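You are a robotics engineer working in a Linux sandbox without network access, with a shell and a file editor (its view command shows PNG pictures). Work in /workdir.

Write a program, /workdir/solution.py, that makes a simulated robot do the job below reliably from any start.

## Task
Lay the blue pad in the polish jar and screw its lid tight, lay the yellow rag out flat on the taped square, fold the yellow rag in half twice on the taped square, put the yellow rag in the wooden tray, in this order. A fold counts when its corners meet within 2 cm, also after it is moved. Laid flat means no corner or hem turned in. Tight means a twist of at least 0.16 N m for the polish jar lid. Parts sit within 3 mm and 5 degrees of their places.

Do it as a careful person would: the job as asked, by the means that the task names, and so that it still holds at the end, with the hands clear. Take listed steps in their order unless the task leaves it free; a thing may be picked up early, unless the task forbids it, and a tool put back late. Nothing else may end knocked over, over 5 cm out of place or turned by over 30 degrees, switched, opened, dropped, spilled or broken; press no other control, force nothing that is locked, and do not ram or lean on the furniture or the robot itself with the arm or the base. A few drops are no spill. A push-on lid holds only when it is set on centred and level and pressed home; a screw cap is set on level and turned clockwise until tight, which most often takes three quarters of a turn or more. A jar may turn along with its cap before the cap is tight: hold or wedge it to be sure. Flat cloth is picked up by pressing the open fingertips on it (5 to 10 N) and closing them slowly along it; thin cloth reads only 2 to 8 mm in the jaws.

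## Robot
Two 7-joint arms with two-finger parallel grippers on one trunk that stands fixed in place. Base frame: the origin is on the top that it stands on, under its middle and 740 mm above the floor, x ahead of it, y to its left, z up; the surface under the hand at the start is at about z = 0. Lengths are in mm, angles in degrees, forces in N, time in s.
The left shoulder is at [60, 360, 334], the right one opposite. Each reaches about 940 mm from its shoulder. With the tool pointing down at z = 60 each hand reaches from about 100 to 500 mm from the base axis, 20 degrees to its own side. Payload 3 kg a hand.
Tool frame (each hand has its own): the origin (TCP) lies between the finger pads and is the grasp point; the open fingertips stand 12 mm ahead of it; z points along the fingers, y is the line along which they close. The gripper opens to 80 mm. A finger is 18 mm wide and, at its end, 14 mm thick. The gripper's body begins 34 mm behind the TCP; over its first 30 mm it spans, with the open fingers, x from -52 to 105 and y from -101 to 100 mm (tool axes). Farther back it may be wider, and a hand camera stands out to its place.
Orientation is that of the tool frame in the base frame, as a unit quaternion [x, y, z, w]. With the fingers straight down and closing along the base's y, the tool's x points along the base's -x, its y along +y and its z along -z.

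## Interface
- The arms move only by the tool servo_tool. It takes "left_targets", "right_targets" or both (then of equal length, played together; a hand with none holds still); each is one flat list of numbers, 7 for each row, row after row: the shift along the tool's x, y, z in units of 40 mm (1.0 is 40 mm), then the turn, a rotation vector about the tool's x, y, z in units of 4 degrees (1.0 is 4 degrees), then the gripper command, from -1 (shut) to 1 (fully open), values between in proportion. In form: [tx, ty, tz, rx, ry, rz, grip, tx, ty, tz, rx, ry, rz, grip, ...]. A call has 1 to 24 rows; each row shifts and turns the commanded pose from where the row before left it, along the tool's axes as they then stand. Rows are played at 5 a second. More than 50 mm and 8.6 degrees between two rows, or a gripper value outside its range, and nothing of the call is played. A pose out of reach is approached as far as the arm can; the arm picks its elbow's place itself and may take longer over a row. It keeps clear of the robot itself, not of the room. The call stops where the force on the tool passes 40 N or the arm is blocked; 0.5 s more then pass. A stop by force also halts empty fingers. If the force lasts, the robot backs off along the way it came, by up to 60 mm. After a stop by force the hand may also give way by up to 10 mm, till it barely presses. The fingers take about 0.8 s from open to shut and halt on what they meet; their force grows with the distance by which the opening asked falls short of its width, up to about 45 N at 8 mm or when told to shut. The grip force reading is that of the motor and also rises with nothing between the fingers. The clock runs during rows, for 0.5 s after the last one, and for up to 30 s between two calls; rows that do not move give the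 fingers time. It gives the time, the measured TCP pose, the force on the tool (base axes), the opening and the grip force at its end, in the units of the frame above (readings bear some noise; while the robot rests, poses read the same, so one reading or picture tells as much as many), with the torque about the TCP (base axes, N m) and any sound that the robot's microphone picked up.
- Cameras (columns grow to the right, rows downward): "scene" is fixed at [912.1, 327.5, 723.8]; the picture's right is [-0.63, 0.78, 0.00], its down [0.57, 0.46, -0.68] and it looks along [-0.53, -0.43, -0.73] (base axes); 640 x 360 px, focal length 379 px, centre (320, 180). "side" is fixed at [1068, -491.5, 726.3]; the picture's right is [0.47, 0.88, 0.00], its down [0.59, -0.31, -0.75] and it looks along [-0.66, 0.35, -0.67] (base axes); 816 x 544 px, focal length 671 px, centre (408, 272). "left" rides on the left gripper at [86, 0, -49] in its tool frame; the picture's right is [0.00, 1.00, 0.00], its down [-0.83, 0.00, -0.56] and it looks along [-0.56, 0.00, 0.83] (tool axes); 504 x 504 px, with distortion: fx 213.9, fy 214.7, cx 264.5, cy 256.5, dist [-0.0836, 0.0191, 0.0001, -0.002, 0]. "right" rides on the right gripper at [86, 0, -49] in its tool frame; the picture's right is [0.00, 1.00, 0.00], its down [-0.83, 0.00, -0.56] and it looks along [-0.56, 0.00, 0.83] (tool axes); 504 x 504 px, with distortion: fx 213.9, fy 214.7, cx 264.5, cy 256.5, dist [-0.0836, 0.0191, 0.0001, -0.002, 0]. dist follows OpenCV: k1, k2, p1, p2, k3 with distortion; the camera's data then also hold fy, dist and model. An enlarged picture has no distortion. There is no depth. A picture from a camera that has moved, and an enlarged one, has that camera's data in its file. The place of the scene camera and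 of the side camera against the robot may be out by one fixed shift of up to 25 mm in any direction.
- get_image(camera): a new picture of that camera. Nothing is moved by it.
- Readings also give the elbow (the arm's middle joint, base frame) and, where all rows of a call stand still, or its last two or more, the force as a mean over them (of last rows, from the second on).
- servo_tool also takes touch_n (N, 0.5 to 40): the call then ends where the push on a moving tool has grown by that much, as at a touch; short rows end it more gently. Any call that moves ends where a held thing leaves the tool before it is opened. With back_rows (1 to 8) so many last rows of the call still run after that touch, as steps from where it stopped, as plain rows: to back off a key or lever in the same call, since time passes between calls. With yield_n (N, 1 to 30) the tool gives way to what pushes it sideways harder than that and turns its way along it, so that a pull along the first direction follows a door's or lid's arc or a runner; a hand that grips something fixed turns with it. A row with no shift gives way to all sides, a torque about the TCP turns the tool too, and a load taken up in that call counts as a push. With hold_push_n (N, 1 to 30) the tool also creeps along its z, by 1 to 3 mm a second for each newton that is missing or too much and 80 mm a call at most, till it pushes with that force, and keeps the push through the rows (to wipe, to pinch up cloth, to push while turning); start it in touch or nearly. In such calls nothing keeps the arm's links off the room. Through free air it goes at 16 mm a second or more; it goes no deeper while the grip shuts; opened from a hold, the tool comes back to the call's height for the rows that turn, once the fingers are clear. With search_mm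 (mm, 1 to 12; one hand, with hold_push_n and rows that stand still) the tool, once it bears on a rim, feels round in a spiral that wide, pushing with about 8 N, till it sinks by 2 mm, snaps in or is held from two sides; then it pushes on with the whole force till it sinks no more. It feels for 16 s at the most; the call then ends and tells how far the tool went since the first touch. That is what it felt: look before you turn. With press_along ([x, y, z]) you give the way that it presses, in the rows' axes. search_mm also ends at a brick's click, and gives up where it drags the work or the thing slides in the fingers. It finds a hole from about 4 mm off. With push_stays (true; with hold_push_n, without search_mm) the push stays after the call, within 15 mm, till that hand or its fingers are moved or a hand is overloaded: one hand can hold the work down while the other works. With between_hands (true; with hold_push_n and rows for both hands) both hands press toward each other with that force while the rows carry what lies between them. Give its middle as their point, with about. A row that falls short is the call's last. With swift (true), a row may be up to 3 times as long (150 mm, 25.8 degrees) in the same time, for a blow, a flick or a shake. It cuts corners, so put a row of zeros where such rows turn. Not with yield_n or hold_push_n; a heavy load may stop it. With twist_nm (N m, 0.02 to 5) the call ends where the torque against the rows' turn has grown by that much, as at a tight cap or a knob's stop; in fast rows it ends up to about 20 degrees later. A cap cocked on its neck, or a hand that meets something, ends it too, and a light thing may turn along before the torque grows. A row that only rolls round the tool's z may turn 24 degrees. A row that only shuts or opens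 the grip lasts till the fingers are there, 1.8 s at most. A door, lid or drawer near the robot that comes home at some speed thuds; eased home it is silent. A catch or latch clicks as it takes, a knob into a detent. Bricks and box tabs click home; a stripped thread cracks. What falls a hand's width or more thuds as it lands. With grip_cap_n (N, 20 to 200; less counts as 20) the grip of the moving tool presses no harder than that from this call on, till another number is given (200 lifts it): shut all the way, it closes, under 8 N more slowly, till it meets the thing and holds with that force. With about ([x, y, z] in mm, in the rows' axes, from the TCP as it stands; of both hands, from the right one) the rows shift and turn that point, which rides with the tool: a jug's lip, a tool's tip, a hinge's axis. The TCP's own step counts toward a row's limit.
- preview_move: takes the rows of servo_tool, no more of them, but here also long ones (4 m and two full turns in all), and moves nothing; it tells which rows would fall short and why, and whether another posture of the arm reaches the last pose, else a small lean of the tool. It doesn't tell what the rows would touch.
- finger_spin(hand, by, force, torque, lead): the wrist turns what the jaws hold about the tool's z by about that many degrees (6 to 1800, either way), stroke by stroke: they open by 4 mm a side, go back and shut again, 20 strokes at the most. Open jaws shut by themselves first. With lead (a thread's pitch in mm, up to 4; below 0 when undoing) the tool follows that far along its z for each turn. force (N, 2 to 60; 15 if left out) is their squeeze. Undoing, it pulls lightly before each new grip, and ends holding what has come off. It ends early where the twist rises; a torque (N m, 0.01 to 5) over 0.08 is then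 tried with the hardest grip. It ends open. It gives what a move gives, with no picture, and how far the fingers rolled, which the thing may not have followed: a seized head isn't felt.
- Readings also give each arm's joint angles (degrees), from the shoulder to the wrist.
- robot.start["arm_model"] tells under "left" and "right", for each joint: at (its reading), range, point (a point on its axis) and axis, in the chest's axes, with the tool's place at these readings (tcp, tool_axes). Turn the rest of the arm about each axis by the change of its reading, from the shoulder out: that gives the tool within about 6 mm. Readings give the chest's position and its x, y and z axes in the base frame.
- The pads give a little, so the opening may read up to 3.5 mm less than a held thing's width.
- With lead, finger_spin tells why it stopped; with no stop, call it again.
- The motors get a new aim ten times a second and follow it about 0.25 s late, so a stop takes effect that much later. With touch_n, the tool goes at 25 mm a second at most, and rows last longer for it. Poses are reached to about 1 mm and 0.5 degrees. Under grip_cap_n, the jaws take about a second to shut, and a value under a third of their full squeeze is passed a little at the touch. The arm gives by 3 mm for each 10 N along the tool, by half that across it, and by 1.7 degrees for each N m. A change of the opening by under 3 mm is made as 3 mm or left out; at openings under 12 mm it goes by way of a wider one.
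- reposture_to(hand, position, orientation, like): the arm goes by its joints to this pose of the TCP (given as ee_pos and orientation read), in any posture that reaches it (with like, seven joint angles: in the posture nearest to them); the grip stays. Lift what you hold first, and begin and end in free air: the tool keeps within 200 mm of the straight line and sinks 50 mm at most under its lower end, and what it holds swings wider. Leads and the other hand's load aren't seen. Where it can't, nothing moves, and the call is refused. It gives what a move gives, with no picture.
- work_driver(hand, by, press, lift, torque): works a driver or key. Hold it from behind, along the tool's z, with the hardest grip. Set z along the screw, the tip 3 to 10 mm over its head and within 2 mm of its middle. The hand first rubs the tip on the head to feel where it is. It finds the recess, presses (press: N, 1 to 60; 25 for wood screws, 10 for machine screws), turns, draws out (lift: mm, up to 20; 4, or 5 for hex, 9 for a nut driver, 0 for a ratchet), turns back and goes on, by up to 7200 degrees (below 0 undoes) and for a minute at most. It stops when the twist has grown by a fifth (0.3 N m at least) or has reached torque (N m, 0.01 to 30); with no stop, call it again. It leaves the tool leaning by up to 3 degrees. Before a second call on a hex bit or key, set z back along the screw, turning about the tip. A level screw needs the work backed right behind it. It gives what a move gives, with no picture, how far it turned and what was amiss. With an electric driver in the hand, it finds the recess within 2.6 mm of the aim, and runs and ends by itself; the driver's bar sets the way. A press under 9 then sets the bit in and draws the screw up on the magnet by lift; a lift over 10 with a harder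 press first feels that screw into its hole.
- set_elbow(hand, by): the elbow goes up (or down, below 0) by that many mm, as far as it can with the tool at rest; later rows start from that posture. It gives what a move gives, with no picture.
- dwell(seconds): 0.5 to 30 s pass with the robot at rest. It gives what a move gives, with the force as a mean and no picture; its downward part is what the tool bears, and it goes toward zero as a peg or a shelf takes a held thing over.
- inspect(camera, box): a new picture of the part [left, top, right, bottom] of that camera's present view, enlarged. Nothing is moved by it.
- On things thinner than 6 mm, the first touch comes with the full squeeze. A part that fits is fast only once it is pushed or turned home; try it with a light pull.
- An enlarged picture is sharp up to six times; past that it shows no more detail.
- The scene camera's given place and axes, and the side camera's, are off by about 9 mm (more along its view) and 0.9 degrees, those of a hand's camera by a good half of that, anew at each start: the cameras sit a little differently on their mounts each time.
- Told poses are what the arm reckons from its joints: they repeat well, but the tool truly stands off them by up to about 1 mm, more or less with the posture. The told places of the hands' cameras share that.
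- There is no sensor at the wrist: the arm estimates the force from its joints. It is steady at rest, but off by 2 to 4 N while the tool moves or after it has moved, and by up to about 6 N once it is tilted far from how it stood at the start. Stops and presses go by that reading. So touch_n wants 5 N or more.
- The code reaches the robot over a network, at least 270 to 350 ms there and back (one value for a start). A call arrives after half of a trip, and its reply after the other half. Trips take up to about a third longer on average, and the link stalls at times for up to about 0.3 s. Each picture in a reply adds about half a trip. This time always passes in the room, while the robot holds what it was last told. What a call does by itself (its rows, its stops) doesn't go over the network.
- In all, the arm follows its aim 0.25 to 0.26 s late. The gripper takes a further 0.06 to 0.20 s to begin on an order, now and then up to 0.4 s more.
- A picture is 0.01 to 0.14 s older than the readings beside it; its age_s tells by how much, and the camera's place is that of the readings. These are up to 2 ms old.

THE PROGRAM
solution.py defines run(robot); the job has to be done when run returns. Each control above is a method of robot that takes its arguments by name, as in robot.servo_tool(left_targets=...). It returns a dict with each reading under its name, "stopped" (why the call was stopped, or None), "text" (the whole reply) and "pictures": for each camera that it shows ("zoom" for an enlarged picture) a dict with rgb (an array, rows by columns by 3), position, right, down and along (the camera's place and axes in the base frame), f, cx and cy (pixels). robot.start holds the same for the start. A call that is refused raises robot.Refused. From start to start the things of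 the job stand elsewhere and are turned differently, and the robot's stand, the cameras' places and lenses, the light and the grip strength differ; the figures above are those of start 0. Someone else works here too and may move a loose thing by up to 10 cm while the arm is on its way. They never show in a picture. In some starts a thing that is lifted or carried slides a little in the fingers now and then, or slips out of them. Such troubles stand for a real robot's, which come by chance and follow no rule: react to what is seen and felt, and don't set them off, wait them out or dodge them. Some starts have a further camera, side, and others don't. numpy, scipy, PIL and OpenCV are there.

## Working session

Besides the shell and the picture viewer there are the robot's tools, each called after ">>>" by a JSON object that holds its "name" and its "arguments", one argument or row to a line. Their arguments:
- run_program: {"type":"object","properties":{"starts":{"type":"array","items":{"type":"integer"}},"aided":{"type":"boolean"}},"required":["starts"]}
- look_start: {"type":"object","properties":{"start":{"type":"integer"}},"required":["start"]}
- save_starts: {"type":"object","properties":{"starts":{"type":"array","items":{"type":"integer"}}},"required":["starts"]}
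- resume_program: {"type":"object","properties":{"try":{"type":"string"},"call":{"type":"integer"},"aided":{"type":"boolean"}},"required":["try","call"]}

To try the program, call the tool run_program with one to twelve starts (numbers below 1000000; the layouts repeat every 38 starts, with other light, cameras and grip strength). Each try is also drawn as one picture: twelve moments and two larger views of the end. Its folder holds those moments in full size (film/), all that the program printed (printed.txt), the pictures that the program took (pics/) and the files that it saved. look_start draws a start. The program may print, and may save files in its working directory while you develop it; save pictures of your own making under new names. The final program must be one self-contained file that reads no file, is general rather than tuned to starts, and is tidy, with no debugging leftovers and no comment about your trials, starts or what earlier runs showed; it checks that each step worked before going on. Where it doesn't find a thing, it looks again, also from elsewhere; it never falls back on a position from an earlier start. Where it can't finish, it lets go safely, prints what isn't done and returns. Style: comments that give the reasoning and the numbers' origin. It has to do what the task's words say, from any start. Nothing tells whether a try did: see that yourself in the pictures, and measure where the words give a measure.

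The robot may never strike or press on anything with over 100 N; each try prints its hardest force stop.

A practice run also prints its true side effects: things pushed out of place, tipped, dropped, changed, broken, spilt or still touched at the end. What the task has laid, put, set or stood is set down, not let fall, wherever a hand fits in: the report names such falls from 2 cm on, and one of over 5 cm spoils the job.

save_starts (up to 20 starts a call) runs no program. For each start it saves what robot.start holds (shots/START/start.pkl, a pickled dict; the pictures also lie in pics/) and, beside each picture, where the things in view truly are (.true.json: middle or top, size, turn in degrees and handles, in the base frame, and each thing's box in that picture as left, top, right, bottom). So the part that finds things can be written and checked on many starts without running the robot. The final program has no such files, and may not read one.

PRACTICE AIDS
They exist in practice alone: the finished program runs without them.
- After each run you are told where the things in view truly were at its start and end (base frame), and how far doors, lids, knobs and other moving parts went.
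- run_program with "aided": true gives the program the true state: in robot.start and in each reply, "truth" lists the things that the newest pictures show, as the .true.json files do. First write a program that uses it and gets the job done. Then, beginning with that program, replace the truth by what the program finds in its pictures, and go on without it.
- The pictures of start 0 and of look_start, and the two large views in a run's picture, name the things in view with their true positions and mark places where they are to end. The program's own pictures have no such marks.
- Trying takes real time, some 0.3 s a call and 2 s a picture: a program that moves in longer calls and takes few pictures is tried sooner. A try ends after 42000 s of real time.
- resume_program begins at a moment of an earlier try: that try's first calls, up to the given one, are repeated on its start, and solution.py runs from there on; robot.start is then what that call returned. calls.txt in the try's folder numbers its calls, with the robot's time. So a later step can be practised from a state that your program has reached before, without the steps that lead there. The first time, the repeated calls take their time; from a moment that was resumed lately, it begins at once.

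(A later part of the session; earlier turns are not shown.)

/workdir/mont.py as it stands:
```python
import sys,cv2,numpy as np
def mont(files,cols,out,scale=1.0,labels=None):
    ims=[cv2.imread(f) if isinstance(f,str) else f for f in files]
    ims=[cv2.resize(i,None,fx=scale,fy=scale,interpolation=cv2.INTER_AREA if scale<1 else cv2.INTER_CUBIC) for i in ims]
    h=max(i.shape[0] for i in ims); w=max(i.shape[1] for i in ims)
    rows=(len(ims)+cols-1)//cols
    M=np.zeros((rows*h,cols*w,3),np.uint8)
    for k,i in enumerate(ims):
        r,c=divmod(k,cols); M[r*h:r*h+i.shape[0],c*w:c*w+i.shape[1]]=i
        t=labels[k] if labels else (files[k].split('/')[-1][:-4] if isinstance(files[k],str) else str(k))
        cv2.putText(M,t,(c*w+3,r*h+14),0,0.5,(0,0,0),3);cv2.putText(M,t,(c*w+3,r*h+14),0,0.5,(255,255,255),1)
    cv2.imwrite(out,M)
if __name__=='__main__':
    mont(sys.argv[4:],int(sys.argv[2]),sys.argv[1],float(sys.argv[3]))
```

View /workdir/pics/m1.png

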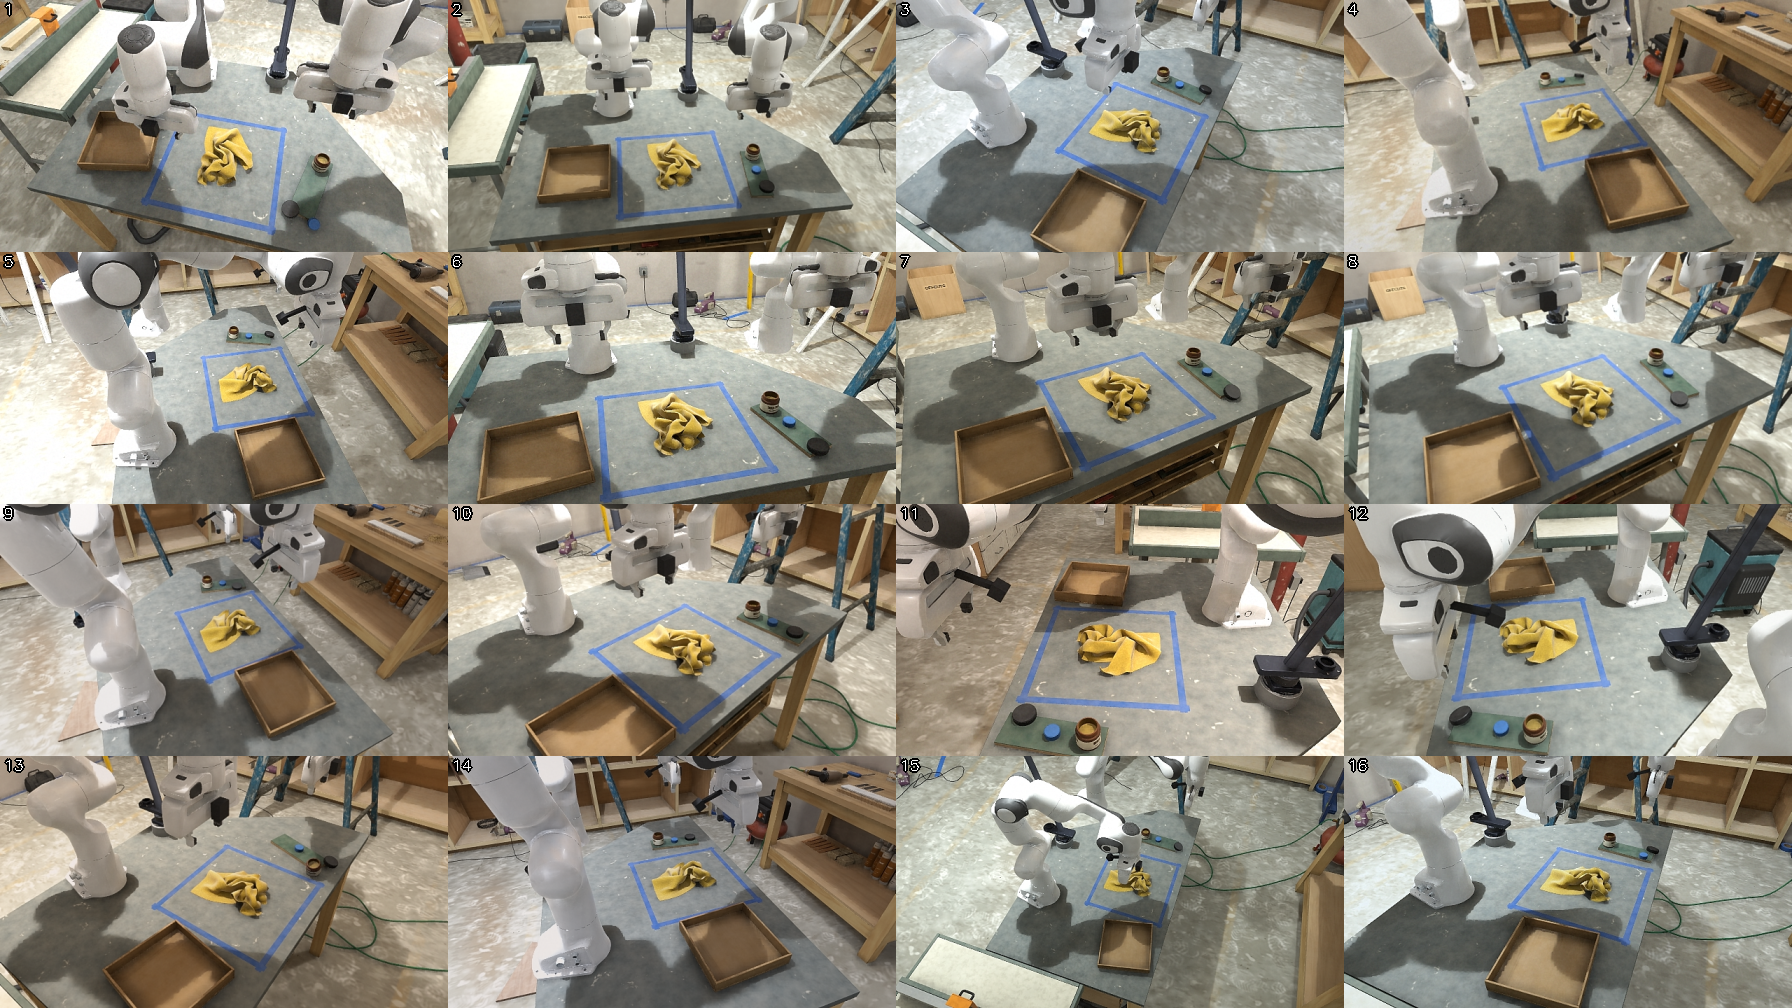

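View /workdir/pics/m2.png

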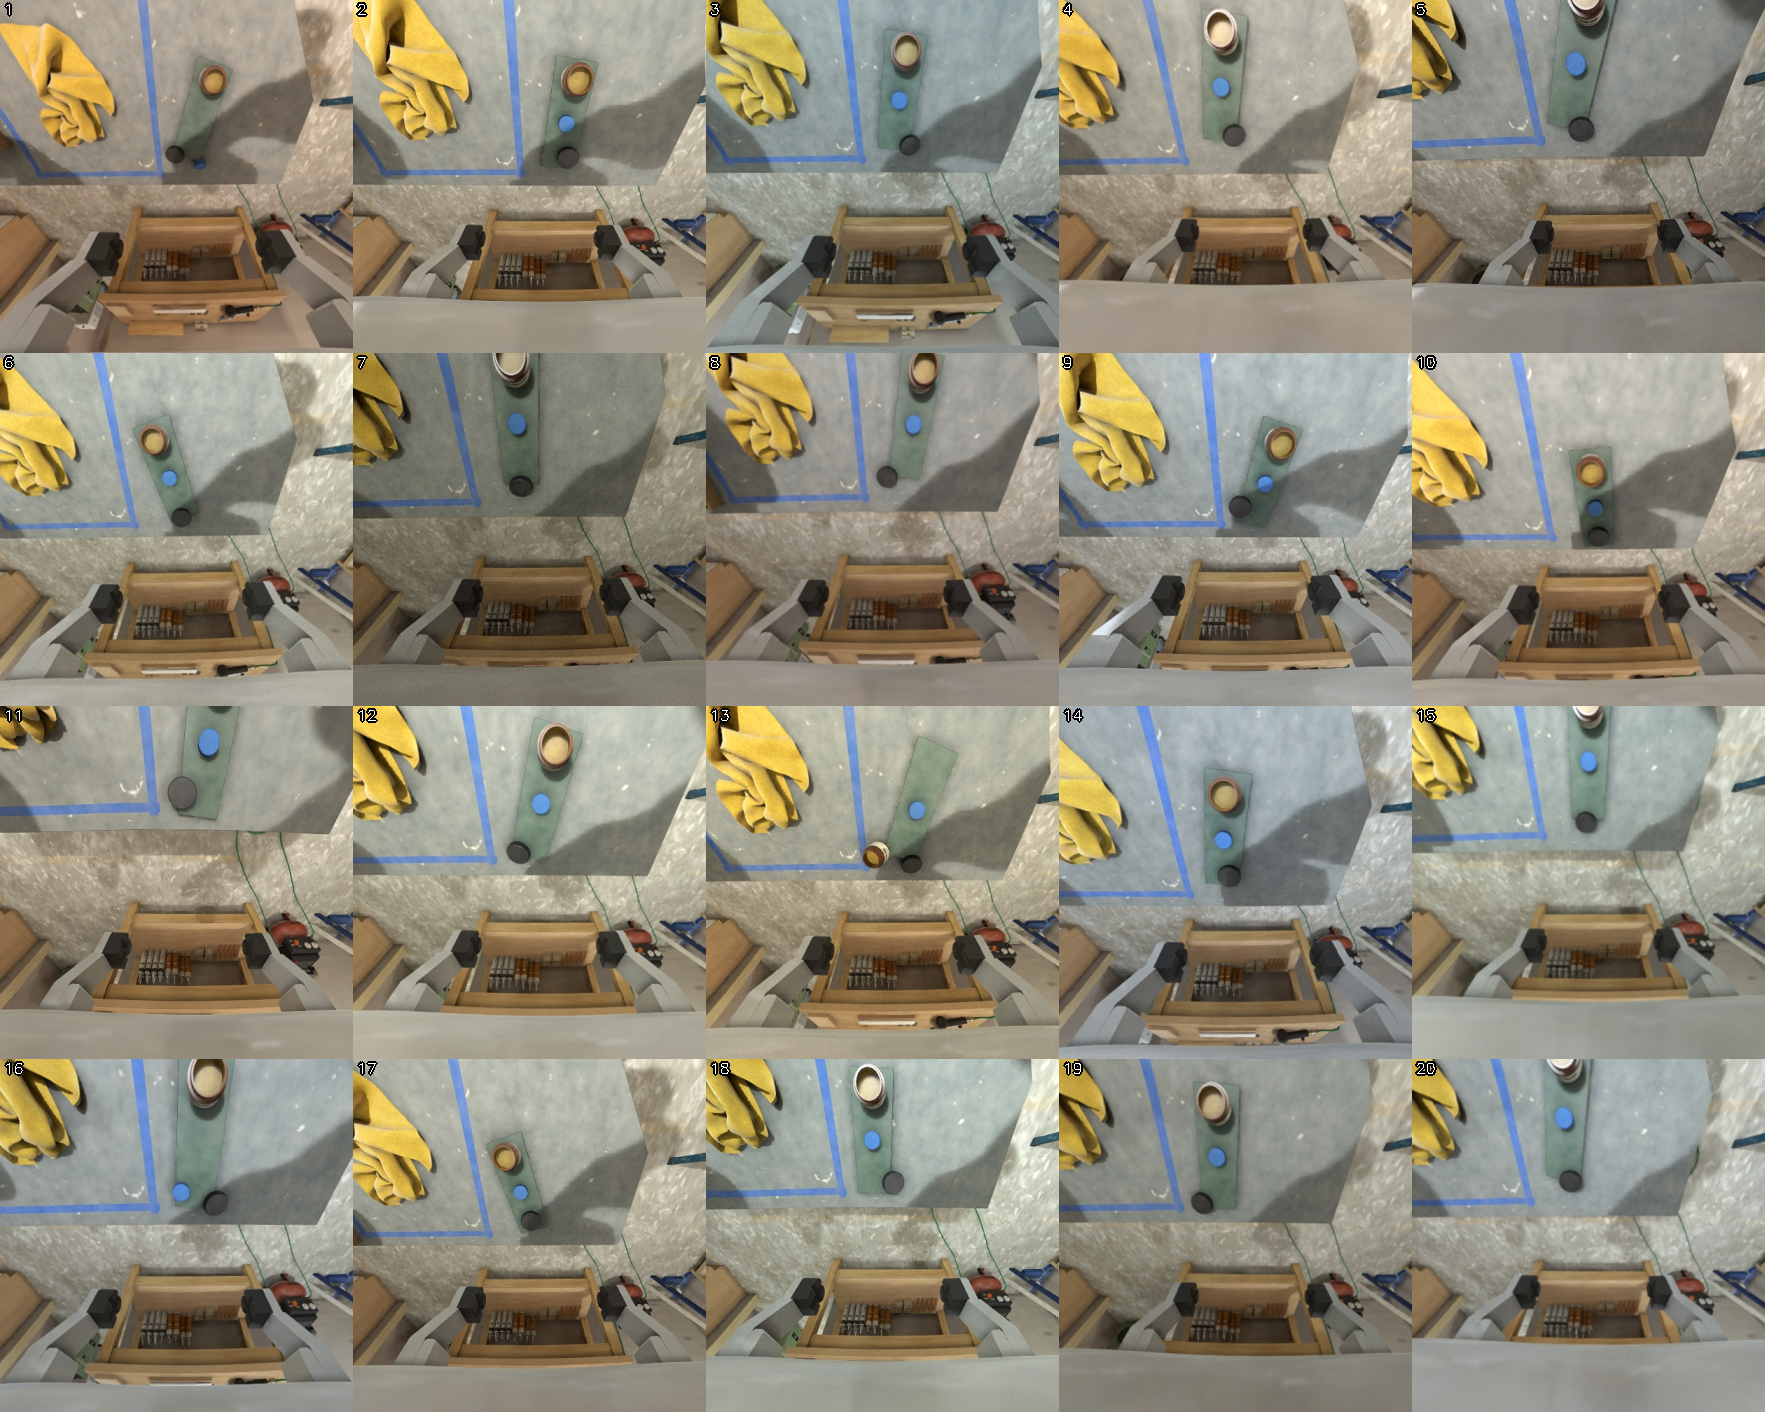

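```bash
cd /workdir; python3 -c "
import cv2
from mont import mont
a=cv2.imread('shots/0/pics/000_side.png')[180:400,300:720]
b=cv2.imread('shots/13/pics/000_side.png')
cv2.imwrite('pics/a.png',cv2.resize(a,None,fx=3,fy=3,interpolation=cv2.INTER_CUBIC))
mont([f'shots/{s}/pics/000_side.png' for s in (1,2,3,5,11,13)],3,'pics/m1.png',0.7,[str(s) for s in (1,2,3,5,11,13)])
"
```

```text
(no output)
```

View /workdir/pics/a.png

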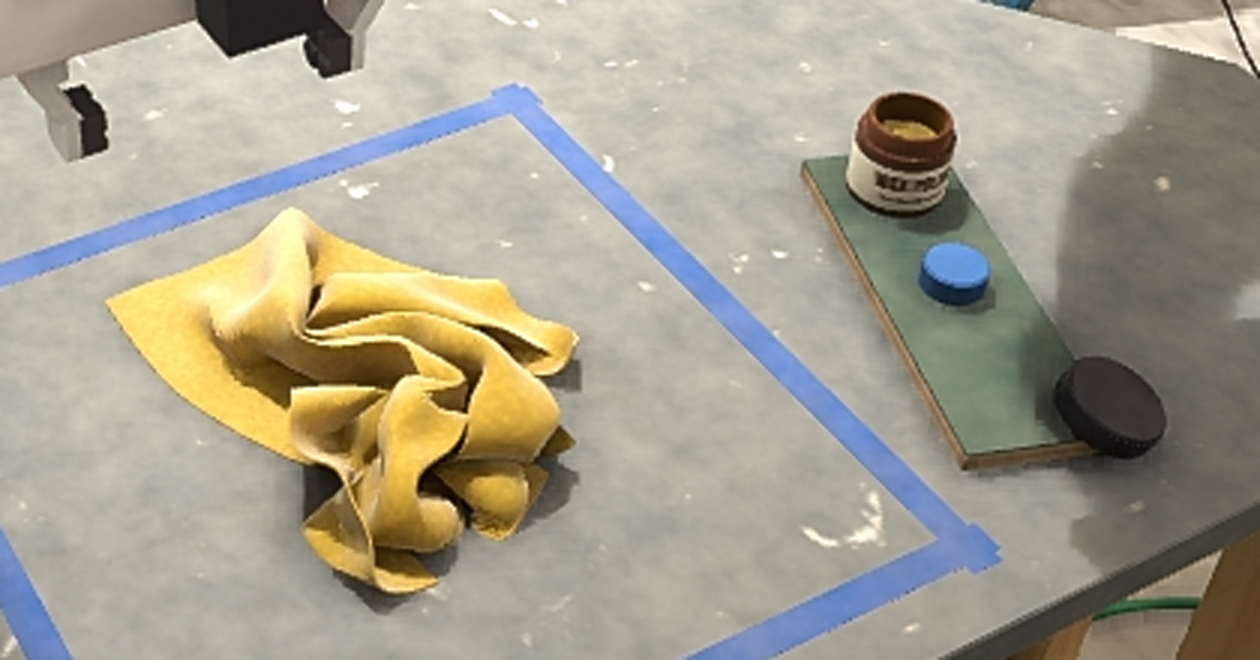

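View /workdir/pics/m1.png

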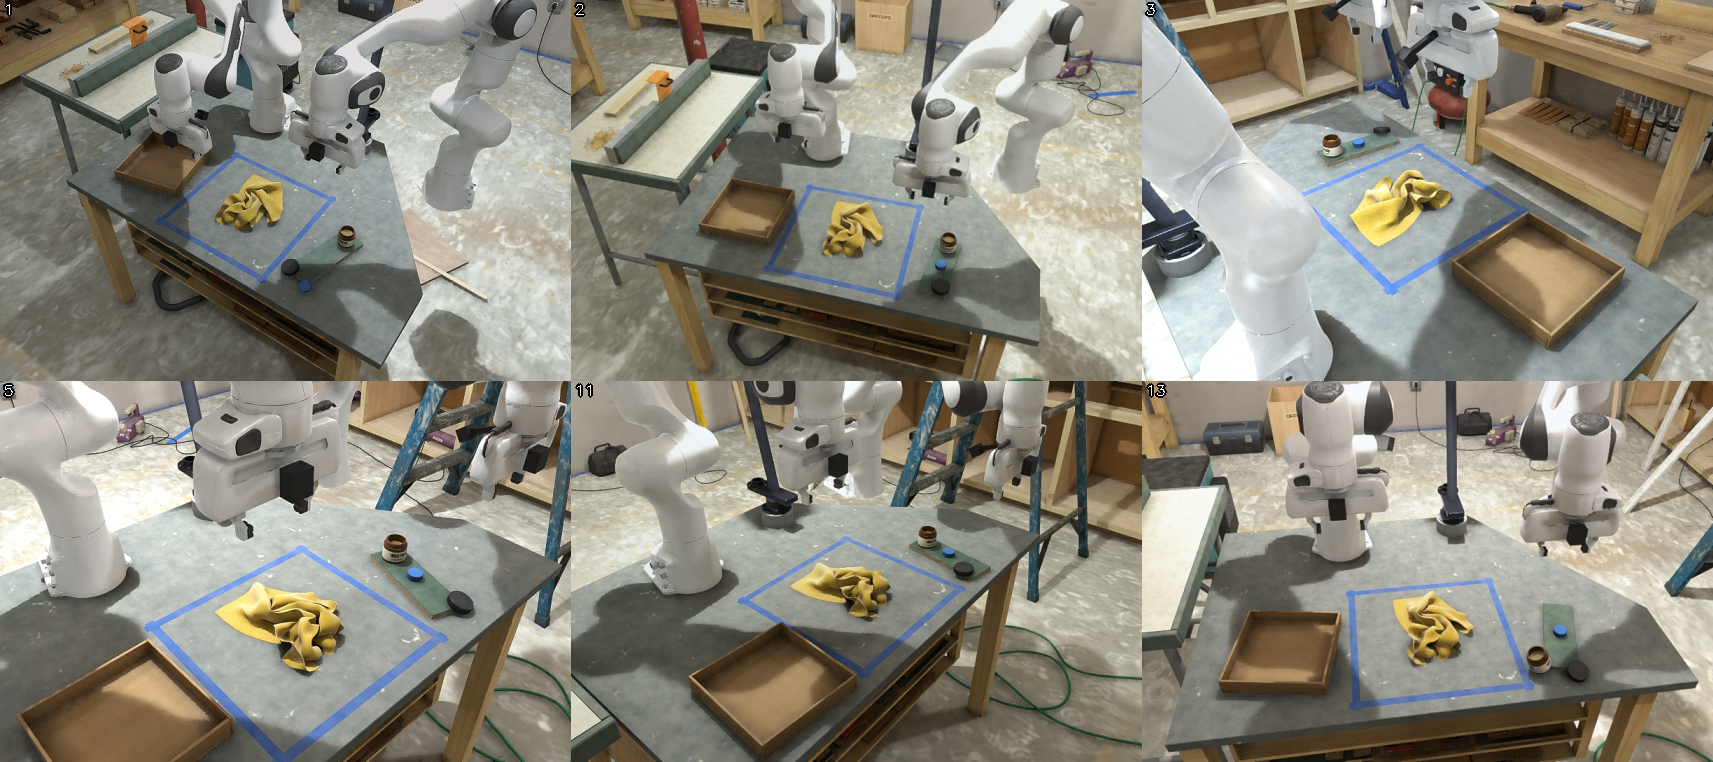

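```bash
mkdir -p /workdir/src && cd /workdir && cat > src/core0.py <<'E'
import time, pickle, os
import numpy as np, cv2
from scipy.spatial.transform import Rotation as Rot
np.set_printoptions(precision=2, suppress=True, linewidth=200)
HANDS = ("left", "right")
DOWN = np.diag([-1.0, 1.0, -1.0])
def rz(d): return Rot.from_euler("z", d, degrees=True).as_matrix()
def rot(axis, d):
    a=np.asarray(axis,float); return Rot.from_rotvec(a/np.linalg.norm(a)*d, degrees=True).as_matrix()
def down(yaw=0.0, pitch=0.0): return rz(yaw) @ rot([0,1,0],pitch) @ DOWN
class Rig:
    def __init__(s, robot):
        s.robot=robot; s.r=robot.start
        s.grip={h: float(np.clip(s.r[h+"_width"]/40-1,-1,1)) if s.r[h+"_width"]>15 else -1.0 for h in HANDS}
        s.n=0
    def pos(s,h): return np.array(s.r[h+"_ee_pos"],float)
    def R(s,h): return Rot.from_quat(s.r[h+"_orientation"]).as_matrix()
    def call(s,name,**k):
        t=time.time(); r=getattr(s.robot,name)(**k)
        if 'left_ee_pos' in r: s.r=r
        s.dt=time.time()-t
        return r
    def play(s, paths, **k):
        # paths: hand -> list of (p,R,grip)
        n=max(len(v) for v in paths.values())
        paths={h:list(v)+[v[-1]]*(n-len(v)) for h,v in paths.items()}
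        prev={h:(s.pos(h),s.R(h)) for h in paths}
        for i in range(0,n,24):
            a={}
            for h,v in paths.items():
                rows=[]; p0,R0=prev[h]
                for p,R,g in v[i:i+24]:
                    rows+=list(R0.T@(p-p0)/40)+list(Rot.from_matrix(R0.T@R).as_rotvec(degrees=True)/4)+[g]
                    p0,R0=p,R; s.grip[h]=g
                prev[h]=(p0,R0); a[h+"_targets"]=[float(x) for x in rows]
            r=s.call("servo_tool",**a,**k)
            if r["stopped"]: print("STOP",r["stopped"]); break
        return r
    def move(s, step=45, turn=8, hold=0, opts={}, **goals):
        # goals: hand=(p,R,width) any None
        G={}; n=1
        for h,g in goals.items():
            g=tuple(g)+(None,)*(3-len(g))
            p=s.pos(h) if g[0] is None else np.array(g[0],float); R=s.R(h) if g[1] is None else g[1]
            rv=Rot.from_matrix(s.R(h).T@R).as_rotvec(degrees=True)
            n=max(n,int(np.ceil(np.linalg.norm(p-s.pos(h))/step)),int(np.ceil(np.linalg.norm(rv)/turn)))
            G[h]=(p,rv,s.grip[h] if g[2] is None else g[2]/40-1)
        paths={h:[(s.pos(h)+(p-s.pos(h))*t,s.R(h)@Rot.from_rotvec(rv*t,degrees=True).as_matrix(),g) for t in list(np.arange(1,n+1)/n)+[1]*hold] for h,(p,rv,g) in G.items()}
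        return s.play(paths,**opts)
    def show(s,tag=''):
        r=s.r
        print(f"{tag} t={r['time']} dt={s.dt:.1f}", *[f"| {h[0]} {r[h+'_ee_pos']} F{r[h+'_force']} M{r[h+'_moment']} w{r[h+'_width']} g{r[h+'_finger_force']}" for h in HANDS], r.get('stopped') or '')
    def pic(s,c):
        r=s.call("get_image",camera=c); p=r["pictures"][c]
        return p
E
cat > build.sh <<'E'
#!/bin/bash
cat "$@" > /workdir/solution.py
E
chmod +x build.sh
cat > src/e1.py <<'E'
def run(robot):
    g=Rig(robot); print(os.getcwd(), dir(robot))
    r=g.move(right=([420,-140,330],down(0,25)),left=([500,200,300],down(0,25))); g.show('view'); print(r.keys(), r['pictures'].keys()); print(r['text'])
    r=g.call('get_image',camera='right'); print(r.keys()); print(r['text']); g.show('pic')
    r=g.call('inspect',camera='right',box=[150,150,350,350]); print(r.keys()); print(r['text']); print({k:(v if k!='rgb' else v.shape) for k,v in r['pictures']['zoom'].items()}); g.show('zoom')
    r=g.call('inspect',camera='right',box=[0,0,504,504]); print({k:(v if k!='rgb' else v.shape) for k,v in r['pictures']['zoom'].items()}); g.show('zoom')
    g.pic('left')
    g.move(left=([540,170,150],down(0,25))); g.show()
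    g.pic('left')
    # pinch the free corner
    g.move(right=([352,-208,40],down(45),40)); g.show('over')
    g.pic('right')
    g.move(right=([352,-208,5],),step=4,opts=dict(touch_n=6)); g.show('touch'); print(g.r['text'])
    g.pic('right')
    p,R=g.pos('right'),g.R('right')
    g.play({'right':[(p,R,w/40-1) for w in [40,40,40,35,30,25,20,15,10,5,0,0,0]]},hold_push_n=7); g.show('pinch'); print(g.r['text'])
    g.pic('right')
    g.move(right=(g.pos('right')+[0,0,60],),step=15); g.show('lift')
    g.pic('right');g.pic('side')
    g.move(right=([450,-160,520],),left=([450,330,300],down(-90,-30)),step=30); g.show('lift')
    g.call('dwell',seconds=2); g.show()
    g.pic('right');g.pic('side');g.pic('left');g.pic('scene')
E
./build.sh src/core0.py src/e1.py
```

```text
(no output)
```

>>> {"name": "run_program", "arguments": {
  "starts": [0],
  "aided": true
}}

```text
start 0: the program ran to its end; ended at 29 s after 22 calls; force stops 1, the hardest at 40 N; side effects: none; picture: runs/003_start0/film.png
truly, at the start (base frame, mm): polish jar middle [467.0, 188.0, 38.0], turned 161.0 degrees; blue polish pad middle [542.0, 163.0, 20.0], turned 161.0 degrees; polish jar lid middle [649.0, 168.0, 16.0], turned 90.0 degrees; yellow rag middle [472.0, -135.0, 19.0], its own corners [[579.0, -167.0, 1.0], [546.0, -86.0, 1.0], [496.0, -42.0, 24.0], [334.0, -226.0, 2.0]], 29% lying open; taped square top [480.0, -140.0, 0.0], turned 90.0 degrees; wooden tray top [545.0, -499.0, 6.0], turned 83.0 degrees; polish board middle [542.0, 163.0, 6.0], turned 161.0 degrees; wooden tray middle [545.0, -499.0, 20.0], turned 83.0 degrees
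truly, at the end (base frame, mm): polish jar middle [467.0, 188.0, 38.0], turned 161.0 degrees; blue polish pad middle [542.0, 163.0, 20.0], turned 161.0 degrees; polish jar lid middle [649.0, 168.0, 16.0], turned 90.0 degrees; yellow rag middle [471.0, -135.0, 18.0], its own corners [[579.0, -167.0, 1.0], [546.0, -86.0, 1.0], [496.0, -42.0, 24.0], [328.0, -233.0, 2.0]], 29% lying open; taped square top [480.0, -140.0, 0.0], turned 90.0 degrees; wooden tray top [545.0, -499.0, 6.0], turned 83.0 degrees; polish board middle [542.0, 163.0, 6.0], turned 161.0 degrees
nger_force: 0.0
right_joint angles: [25.2, 18.2, -1.8, 164.1, -15.7, -2.2, -5.8]
right_elbow: [221.0, -286.9, 609.1]
right joints allow a turn about the tool's z of: [190.0, -250.0]
chest position: [-0.0, 0.1, 334.1]
chest axes: [[1.0, 0.0, 0.0], [0.0, 1.0, -0.0001], [0.0, 0.0001, 1.0]]
stopped in row 8 (right hand): the force on the tool changed by as much as was asked; the commanded pose now lies on the row's line, as far along as the tool got
STOP stopped in row 13 (right hand): the force on the tool passed its limit at 40 N (the readings are from after the stop); the commanded pose is now the measured one
pinch t=16.2 dt=39.7 | l [539.6, 170.4, 149.3] F[-0.4, 0.0, 0.5] M[0.05, 0.12, -0.09] w80.0 g0.0 | r [352.5, -207.3, 14.3] F[1.0, 0.0, 2.1] M[0.09, 0.02, -0.06] w0.0 g35.2 stopped in row 13 (right hand): the force on the tool passed its limit at 40 N (the readings are from after the stop); the commanded pose is now the measured one
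time: 16.2
left_ee_pos: [539.6, 170.4, 149.3]
left_orientation: [-0.003, 0.976, 0.001, -0.217]
left_force: [-0.4, 0.0, 0.5]
left_mean force: [-0.41, -0.31, 0.09]
left_moment: [0.05, 0.12, -0.09]
left_width: 80.0
left_finger_force: 0.0
left_joint angles: [13.6, 22.0, 5.7, 114.9, 6.4, 67.0, 15.9]
left_elbow: [247.0, 305.9, 596.0]
right_ee_pos: [352.5, -207.3, 14.3]
right_orientation: [-0.383, 0.924, 0.0, -0.001]
right_force: [1.0, 0.0, 2.1]
right_mean force: [-0.44, -1.1, 7.25]
right_moment: [0.09, 0.02, -0.06]
right_width: 0.0
right_finger_force: 35.2
right_joint angles: [25.4, 18.2, -1.9, 164.0, -15.6, -2.2, -5.7]
right_elbow: [221.1, -286.2, 607.9]
right joints allow a turn about the tool's z of: [190.0, -250.0]
chest position: [-0.0, -0.0, 334.1]
chest axes: [[1.0, 0.0, 0.0001], [0.0, 1.0, 0.0], [-0.0001, 0.0, 1.0]]
stops so far: 1, the hardest at 40 N
stopped in row 13 (right hand): the force on the tool passed its limit at 40 N (the readings are from after the stop); the commanded pose is now the measured one
lift t=18.4 dt=14.0 | l [539.6, 170.4, 149.2] F[-0.6, 0.0, 0.5] M[0.0, 0.12, -0.08] w80.0 g0.1 | r [352.3, -208.4, 74.1] F[1.1, -0.1, 0.4] M[0.08, 0.07, -0.11] w0.0 g34.8 
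lift t=23.5 dt=15.0 | l [449.7, 329.8, 300.1] F[0.3, -0.8, 0.3] M[0.33, 0.05, -0.11] w80.0 g0.1 | r [449.4, -158.6, 521.2] F[0.5, -1.4, -0.2] M[0.05, -0.06, -0.13] w0.0 g34.9 
 t=26.4 dt=11.1 | l [449.8, 329.8, 299.9] F[0.6, -0.4, 0.0] M[0.26, 0.09, -0.11] w80.0 g0.1 | r [449.3, -158.7, 520.8] F[0.5, -1.4, -0.3] M[0.05, -0.05, -0.13] w0.0 g34.8
```

```bash
cd /workdir; ls runs runs/003_start0 runs/003_start0/pics runs/003_start0/film; cat runs/003_start0/calls.txt | cut -c1-200; grep -v "^\(left\|right\|chest\)" runs/003_start0/printed.txt | cut -c1-420 | head -40
```

```text
runs:
003_start0

runs/003_start0:
calls.txt
film
film.png
pics
printed.txt
solution.py

runs/003_start0/film:
00_0s.png
01_6s.png
02_6s.png
03_12s.png
04_12s.png
05_18s.png
06_18s.png
07_23s.png
08_23s.png
09_28s.png
10_28s.png
11_29s.png

runs/003_start0/pics:
000_left.json
000_left.png
000_right.json
000_right.png
000_scene.json
000_scene.png
000_side.json
000_side.png
002_right.json
002_right.png
003_zoom.json
003_zoom.png
004_zoom.json
004_zoom.png
005_left.json
005_left.png
008_left.json
008_left.png
010_right.json
010_right.png
013_right.json
013_right.png
015_right.json
015_right.png
018_right.json
018_right.png
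019_side.json
019_side.png
023_right.json
023_right.png
024_side.json
024_side.png
025_left.json
025_left.png
026_scene.json
026_scene.png
1 1.9 s servo_tool
2 2.3 s get_image
3 2.9 s inspect
4 3.4 s inspect
5 3.9 s get_image
6 5.7 s servo_tool
7 6.1 s get_image
8 8.5 s servo_tool
9 8.9 s get_image
10 11.6 s servo_tool
11 11.9 s get_image
12 16.2 s servo_tool
13 16.5 s get_image
14 18.4 s servo_tool
15 18.8 s get_image
16 19.3 s get_image
17 23.5 s servo_tool
18 26.4 s dwell
19 26.8 s get_image
20 27.3 s get_image
21 27.8 s get_image
22 28.3 s get_image
/workdir/runs/003_start0 ['Refused', '__class__', '__delattr__', '__dict__', '__dir__', '__doc__', '__eq__', '__firstlineno__', '__format__', '__ge__', '__getattr__', '__getattribute__', '__getstate__', '__gt__', '__hash__', '__init__', '__init_subclass__', '__le__', '__lt__', '__module__', '__ne__', '__new__', '__reduce__', '__reduce_ex__', '__repr__', '__setattr__', '__sizeof__', '__static_attributes__', '__str__',
view t=1.9 dt=4.7 | l [500.6, 200.1, 300.2] F[-1.4, 1.1, -0.5] M[0.05, -0.05, 0.19] w80.0 g0.0 | r [420.4, -139.9, 329.8] F[-1.1, 0.2, 1.2] M[0.01, -0.28, -0.13] w80.0 g0.0 
dict_keys(['stopped', 'text', 'time', 'left_ee_pos', 'left_orientation', 'left_force', 'left_moment', 'left_width', 'left_finger_force', 'left_joint angles', 'left_elbow', 'right_ee_pos', 'right_orientation', 'right_force', 'right_moment', 'right_width', 'right_finger_force', 'right_joint angles', 'right_elbow', "left joints allow a turn about the tool's z of", "right joints allow a turn about the tool's z of", 'ches
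time: 1.9
dict_keys(['stopped', 'text', 'taken', 'truth', 'pictures'])
taken
pic t=1.9 dt=2.5 | l [500.6, 200.1, 300.2] F[-1.4, 1.1, -0.5] M[0.05, -0.05, 0.19] w80.0 g0.0 | r [420.4, -139.9, 329.8] F[-1.1, 0.2, 1.2] M[0.01, -0.28, -0.13] w80.0 g0.0 
dict_keys(['stopped', 'text', '2.43 times; it has an f, cx and cy of its own', 'truth', 'pictures'])
2.43 times; it has an f, cx and cy of its own
{'position': array([ 362.6, -140.6,  410.6]), 'right': array([-0.,  1., -0.]), 'down': array([0.99, 0.  , 0.16]), 'along': array([ 0.16, -0.  , -0.99]), 'f': 518.8, 'cx': 288.5, 'cy': 268.8, 'age_s': 0.111, 'rgb': (504, 504, 3)}
zoom t=1.9 dt=2.3 | l [500.6, 200.1, 300.2] F[-1.4, 1.1, -0.5] M[0.05, -0.05, 0.19] w80.0 g0.0 | r [420.4, -139.9, 329.8] F[-1.1, 0.2, 1.2] M[0.01, -0.28, -0.13] w80.0 g0.0 
{'position': array([ 362.6, -140.6,  410.6]), 'right': array([-0.,  1., -0.]), 'down': array([0.99, 0.  , 0.16]), 'along': array([ 0.16, -0.  , -0.99]), 'f': 195.6, 'cx': 263.1, 'cy': 256.8, 'age_s': 0.133, 'rgb': (504, 504, 3)}
zoom t=1.9 dt=3.2 | l [500.6, 200.1, 300.2] F[-1.4, 1.1, -0.5] M[0.05, -0.05, 0.19] w80.0 g0.0 | r [420.4, -139.9, 329.8] F[-1.1, 0.2, 1.2] M[0.01, -0.28, -0.13] w80.0 g0.0 
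 t=5.7 dt=4.1 | l [539.6, 170.4, 149.3] F[-0.9, 0.4, 1.1] M[0.24, -0.06, 0.03] w80.0 g0.1 | r [420.5, -140.1, 329.7] F[-0.8, 0.5, 0.8] M[-0.07, -0.23, -0.06] w80.0 g0.0 
over t=8.5 dt=5.2 | l [539.6, 170.3, 149.3] F[-1.3, 1.7, 0.6] M[0.0, -0.03, 0.11] w80.0 g0.0 | r [350.6, -207.4, 40.7] F[-0.8, -1.2, -0.4] M[0.17, -0.14, -0.09] w40.0 g0.1 
STOP stopped in row 8 (right hand): the force on the tool changed by as much as was asked; the commanded pose now lies on the row's line, as far along as the tool got
touch t=11.6 dt=12.2 | l [539.6, 170.5, 149.2] F[0.4, 0.2, -0.2] M[0.15, 0.24, 0.02] w80.0 g0.1 | r [352.2, -208.0, 14.2] F[-0.9, -0.6, 1.6] M[0.15, -0.05, -0.07] w40.0 g0.0 stopped in row 8 (right hand): the force on the tool changed by as much as was asked; the commanded pose now lies on the row's line, as far along as the tool got
time: 11.6
stopped in row 8 (right hand): the force on the tool changed by as much as was asked; the commanded pose now lies on the row's line, as far along as the tool got
STOP stopped in row 13 (right hand): the force on the tool passed its limit at 40 N (the readings are from after the stop); the commanded pose is now the measured one
pinch t=16.2 dt=39.7 | l [539.6, 170.4, 149.3] F[-0.4, 0.0, 0.5] M[0.05, 0.12, -0.09] w80.0 g0.0 | r [352.5, -207.3, 14.3] F[1.0, 0.0, 2.1] M[0.09, 0.02, -0.06] w0.0 g35.2 stopped in row 13 (right hand): the force on the tool passed its limit at 40 N (the readings are from after the stop); the commanded pose is now the measured one
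time: 16.2
stops so far: 1, the hardest at 40 N
stopped in row 13 (right hand): the force on the tool passed its limit at 40 N (the readings are from after the stop); the commanded pose is now the measured one
lift t=18.4 dt=14.0 | l [539.6, 170.4, 149.2] F[-0.6, 0.0, 0.5] M[0.0, 0.12, -0.08] w80.0 g0.1 | r [352.3, -208.4, 74.1] F[1.1, -0.1, 0.4] M[0.08, 0.07, -0.11] w0.0 g34.8 
lift t=23.5 dt=15.0 | l [449.7, 329.8, 300.1] F[0.3, -0.8, 0.3] M[0.33, 0.05, -0.11] w80.0 g0.1 | r [449.4, -158.6, 521.2] F[0.5, -1.4, -0.2] M[0.05, -0.06, -0.13] w0.0 g34.9 
 t=26.4 dt=11.1 | l [449.8, 329.8, 299.9] F[0.6, -0.4, 0.0] M[0.26, 0.09, -0.11] w80.0 g0.1 | r [449.3, -158.7, 520.8] F[0.5, -1.4, -0.3] M[0.05, -0.05, -0.13] w0.0 g34.8 
```

View /workdir/runs/003_start0/film.png

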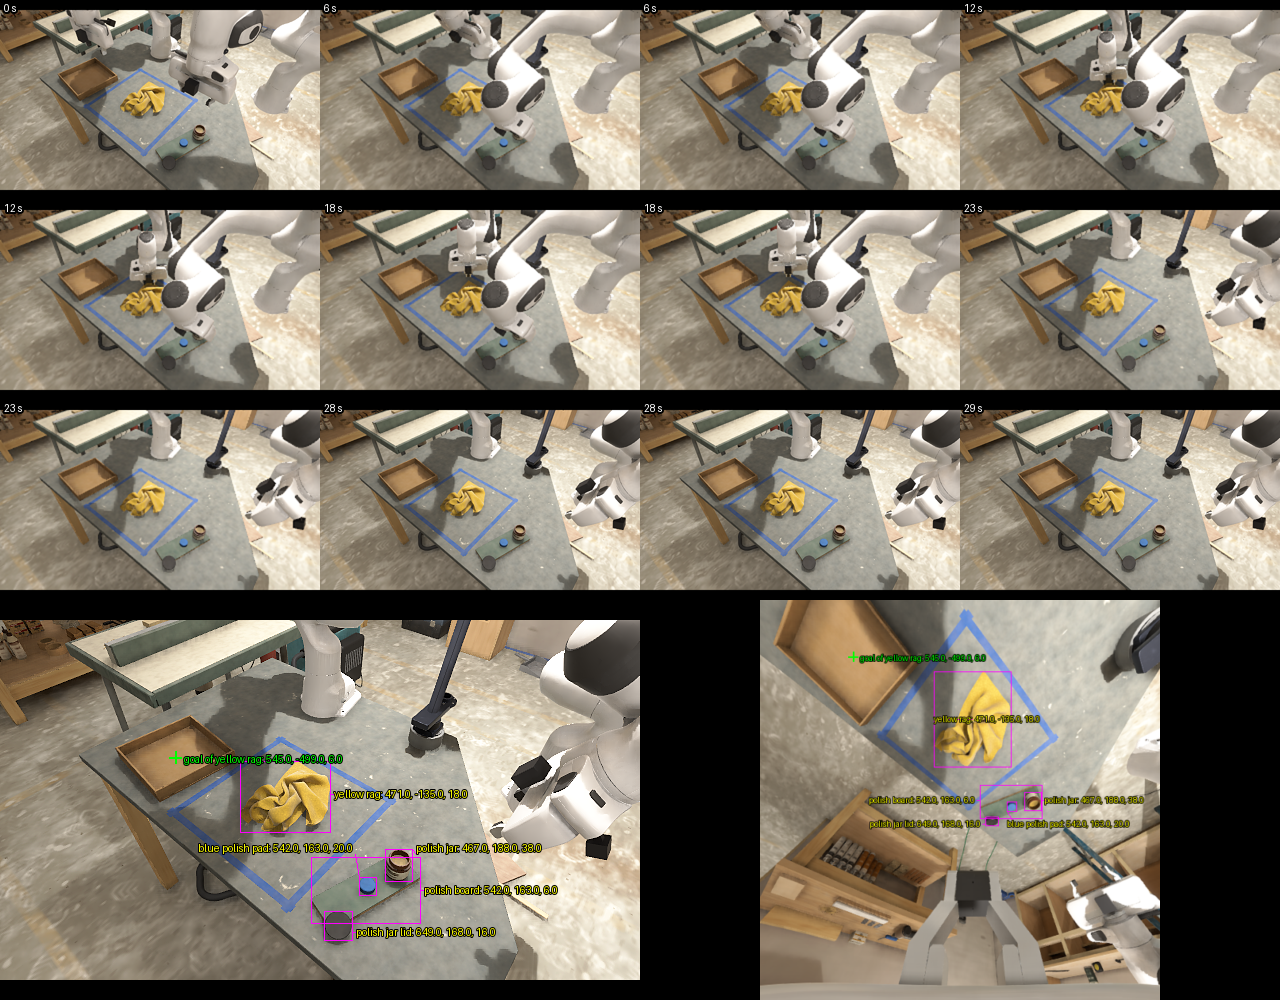

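```bash
cd /workdir; python3 mont.py pics/m1.png 3 1.0 runs/003_start0/pics/{002_right,010_right,013_right,015_right,018_right,008_left}.png
```

```text
(no output)
```

View /workdir/pics/m1.png

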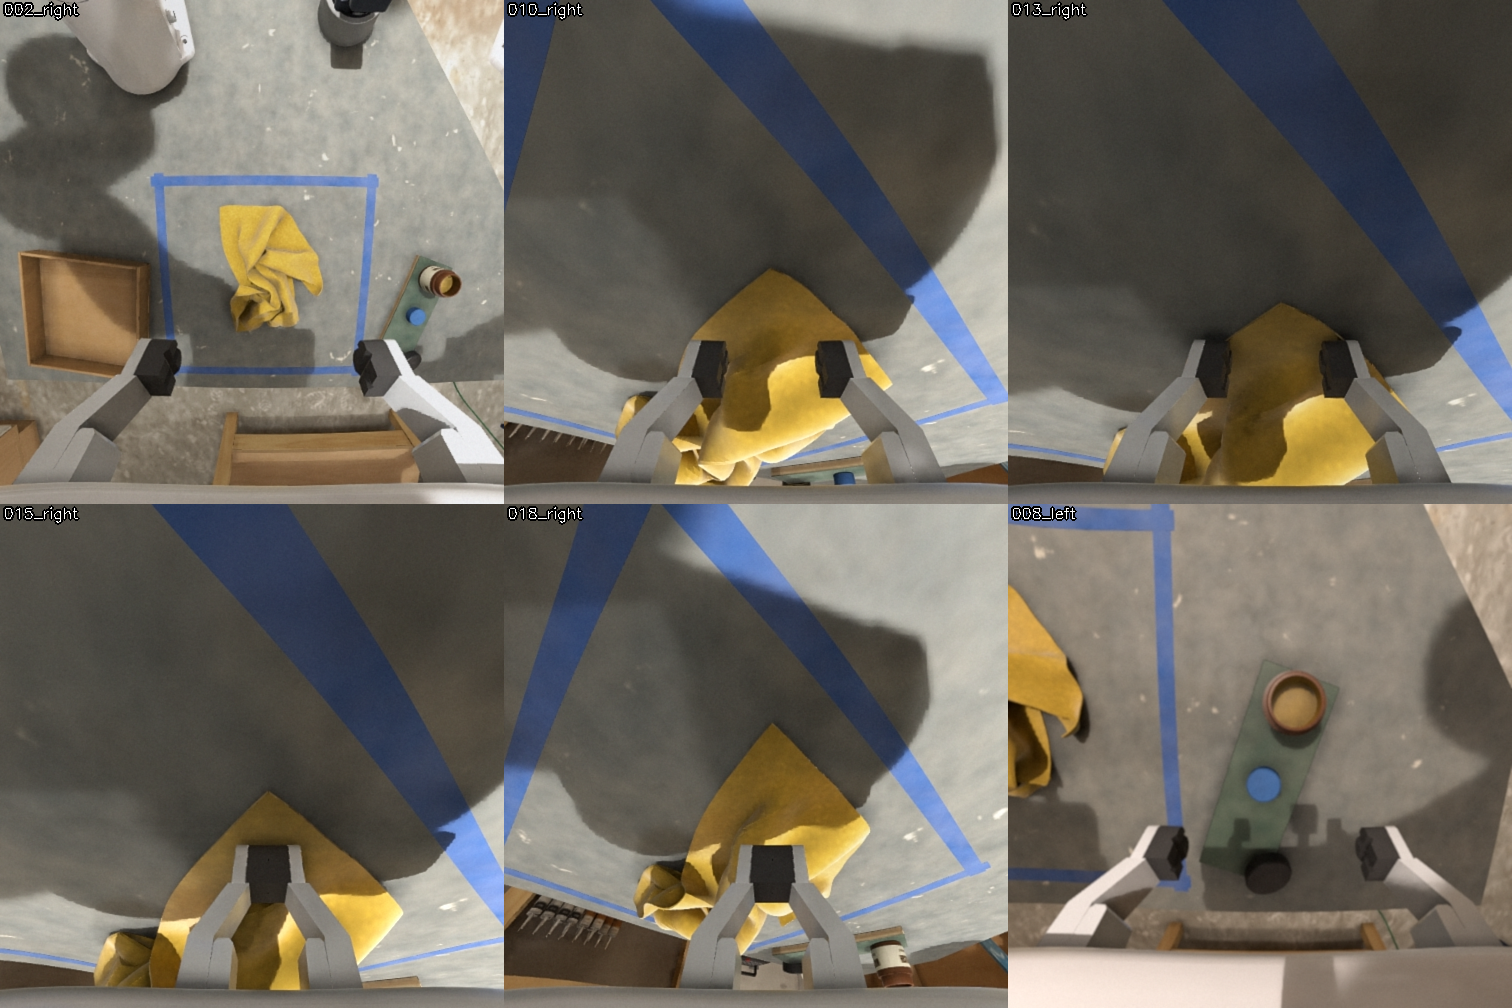

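```bash
cd /workdir && cat > src/e2.py <<'E'
def start_no(): return int(os.getcwd().split('start')[-1].split('_')[0])
def rag(r):
    return [t for t in r.get('truth',[]) if t['name']=='yellow rag']
def run(robot):
    g=Rig(robot); s=start_no()
    c=np.array([334,-226.]); d=np.array([1,1])/2**.5
    V={0:(c+45*d,45,80,7,4),1:(c+25*d,-45,70,7,4),2:(c+[15,45],0,60,7,4),3:(c+30*d,45,60,5,4),4:(c+30*d,45,60,10,10),5:(c+[15,15],0,60,7,4)}
    xy,yaw,w,f,st=V[s]
    g.move(right=([*xy,30],down(yaw),w)); g.show('over')
    g.move(right=([*xy,8],),step=5,opts=dict(touch_n=5)); g.show('touch')
    p,R=g.pos('right'),g.R('right')
    ws=[w,w]+list(np.arange(w-st,11,-st))
    g.play({'right':[(p,R,w/40-1) for w in ws]},hold_push_n=f); g.show('pinch'); print(g.r['right_mean force'])
    g.pic('right')
    p,R=g.pos('right'),g.R('right')
    g.play({'right':[(p,R,-1)]}); g.show('shut')
    g.move(right=(g.pos('right')+[0,0,60],),step=20); g.show('lift')
    g.pic('right'); print(rag(g.r))
E
./build.sh src/core0.py src/e2.py
```

```text
(no output)
```

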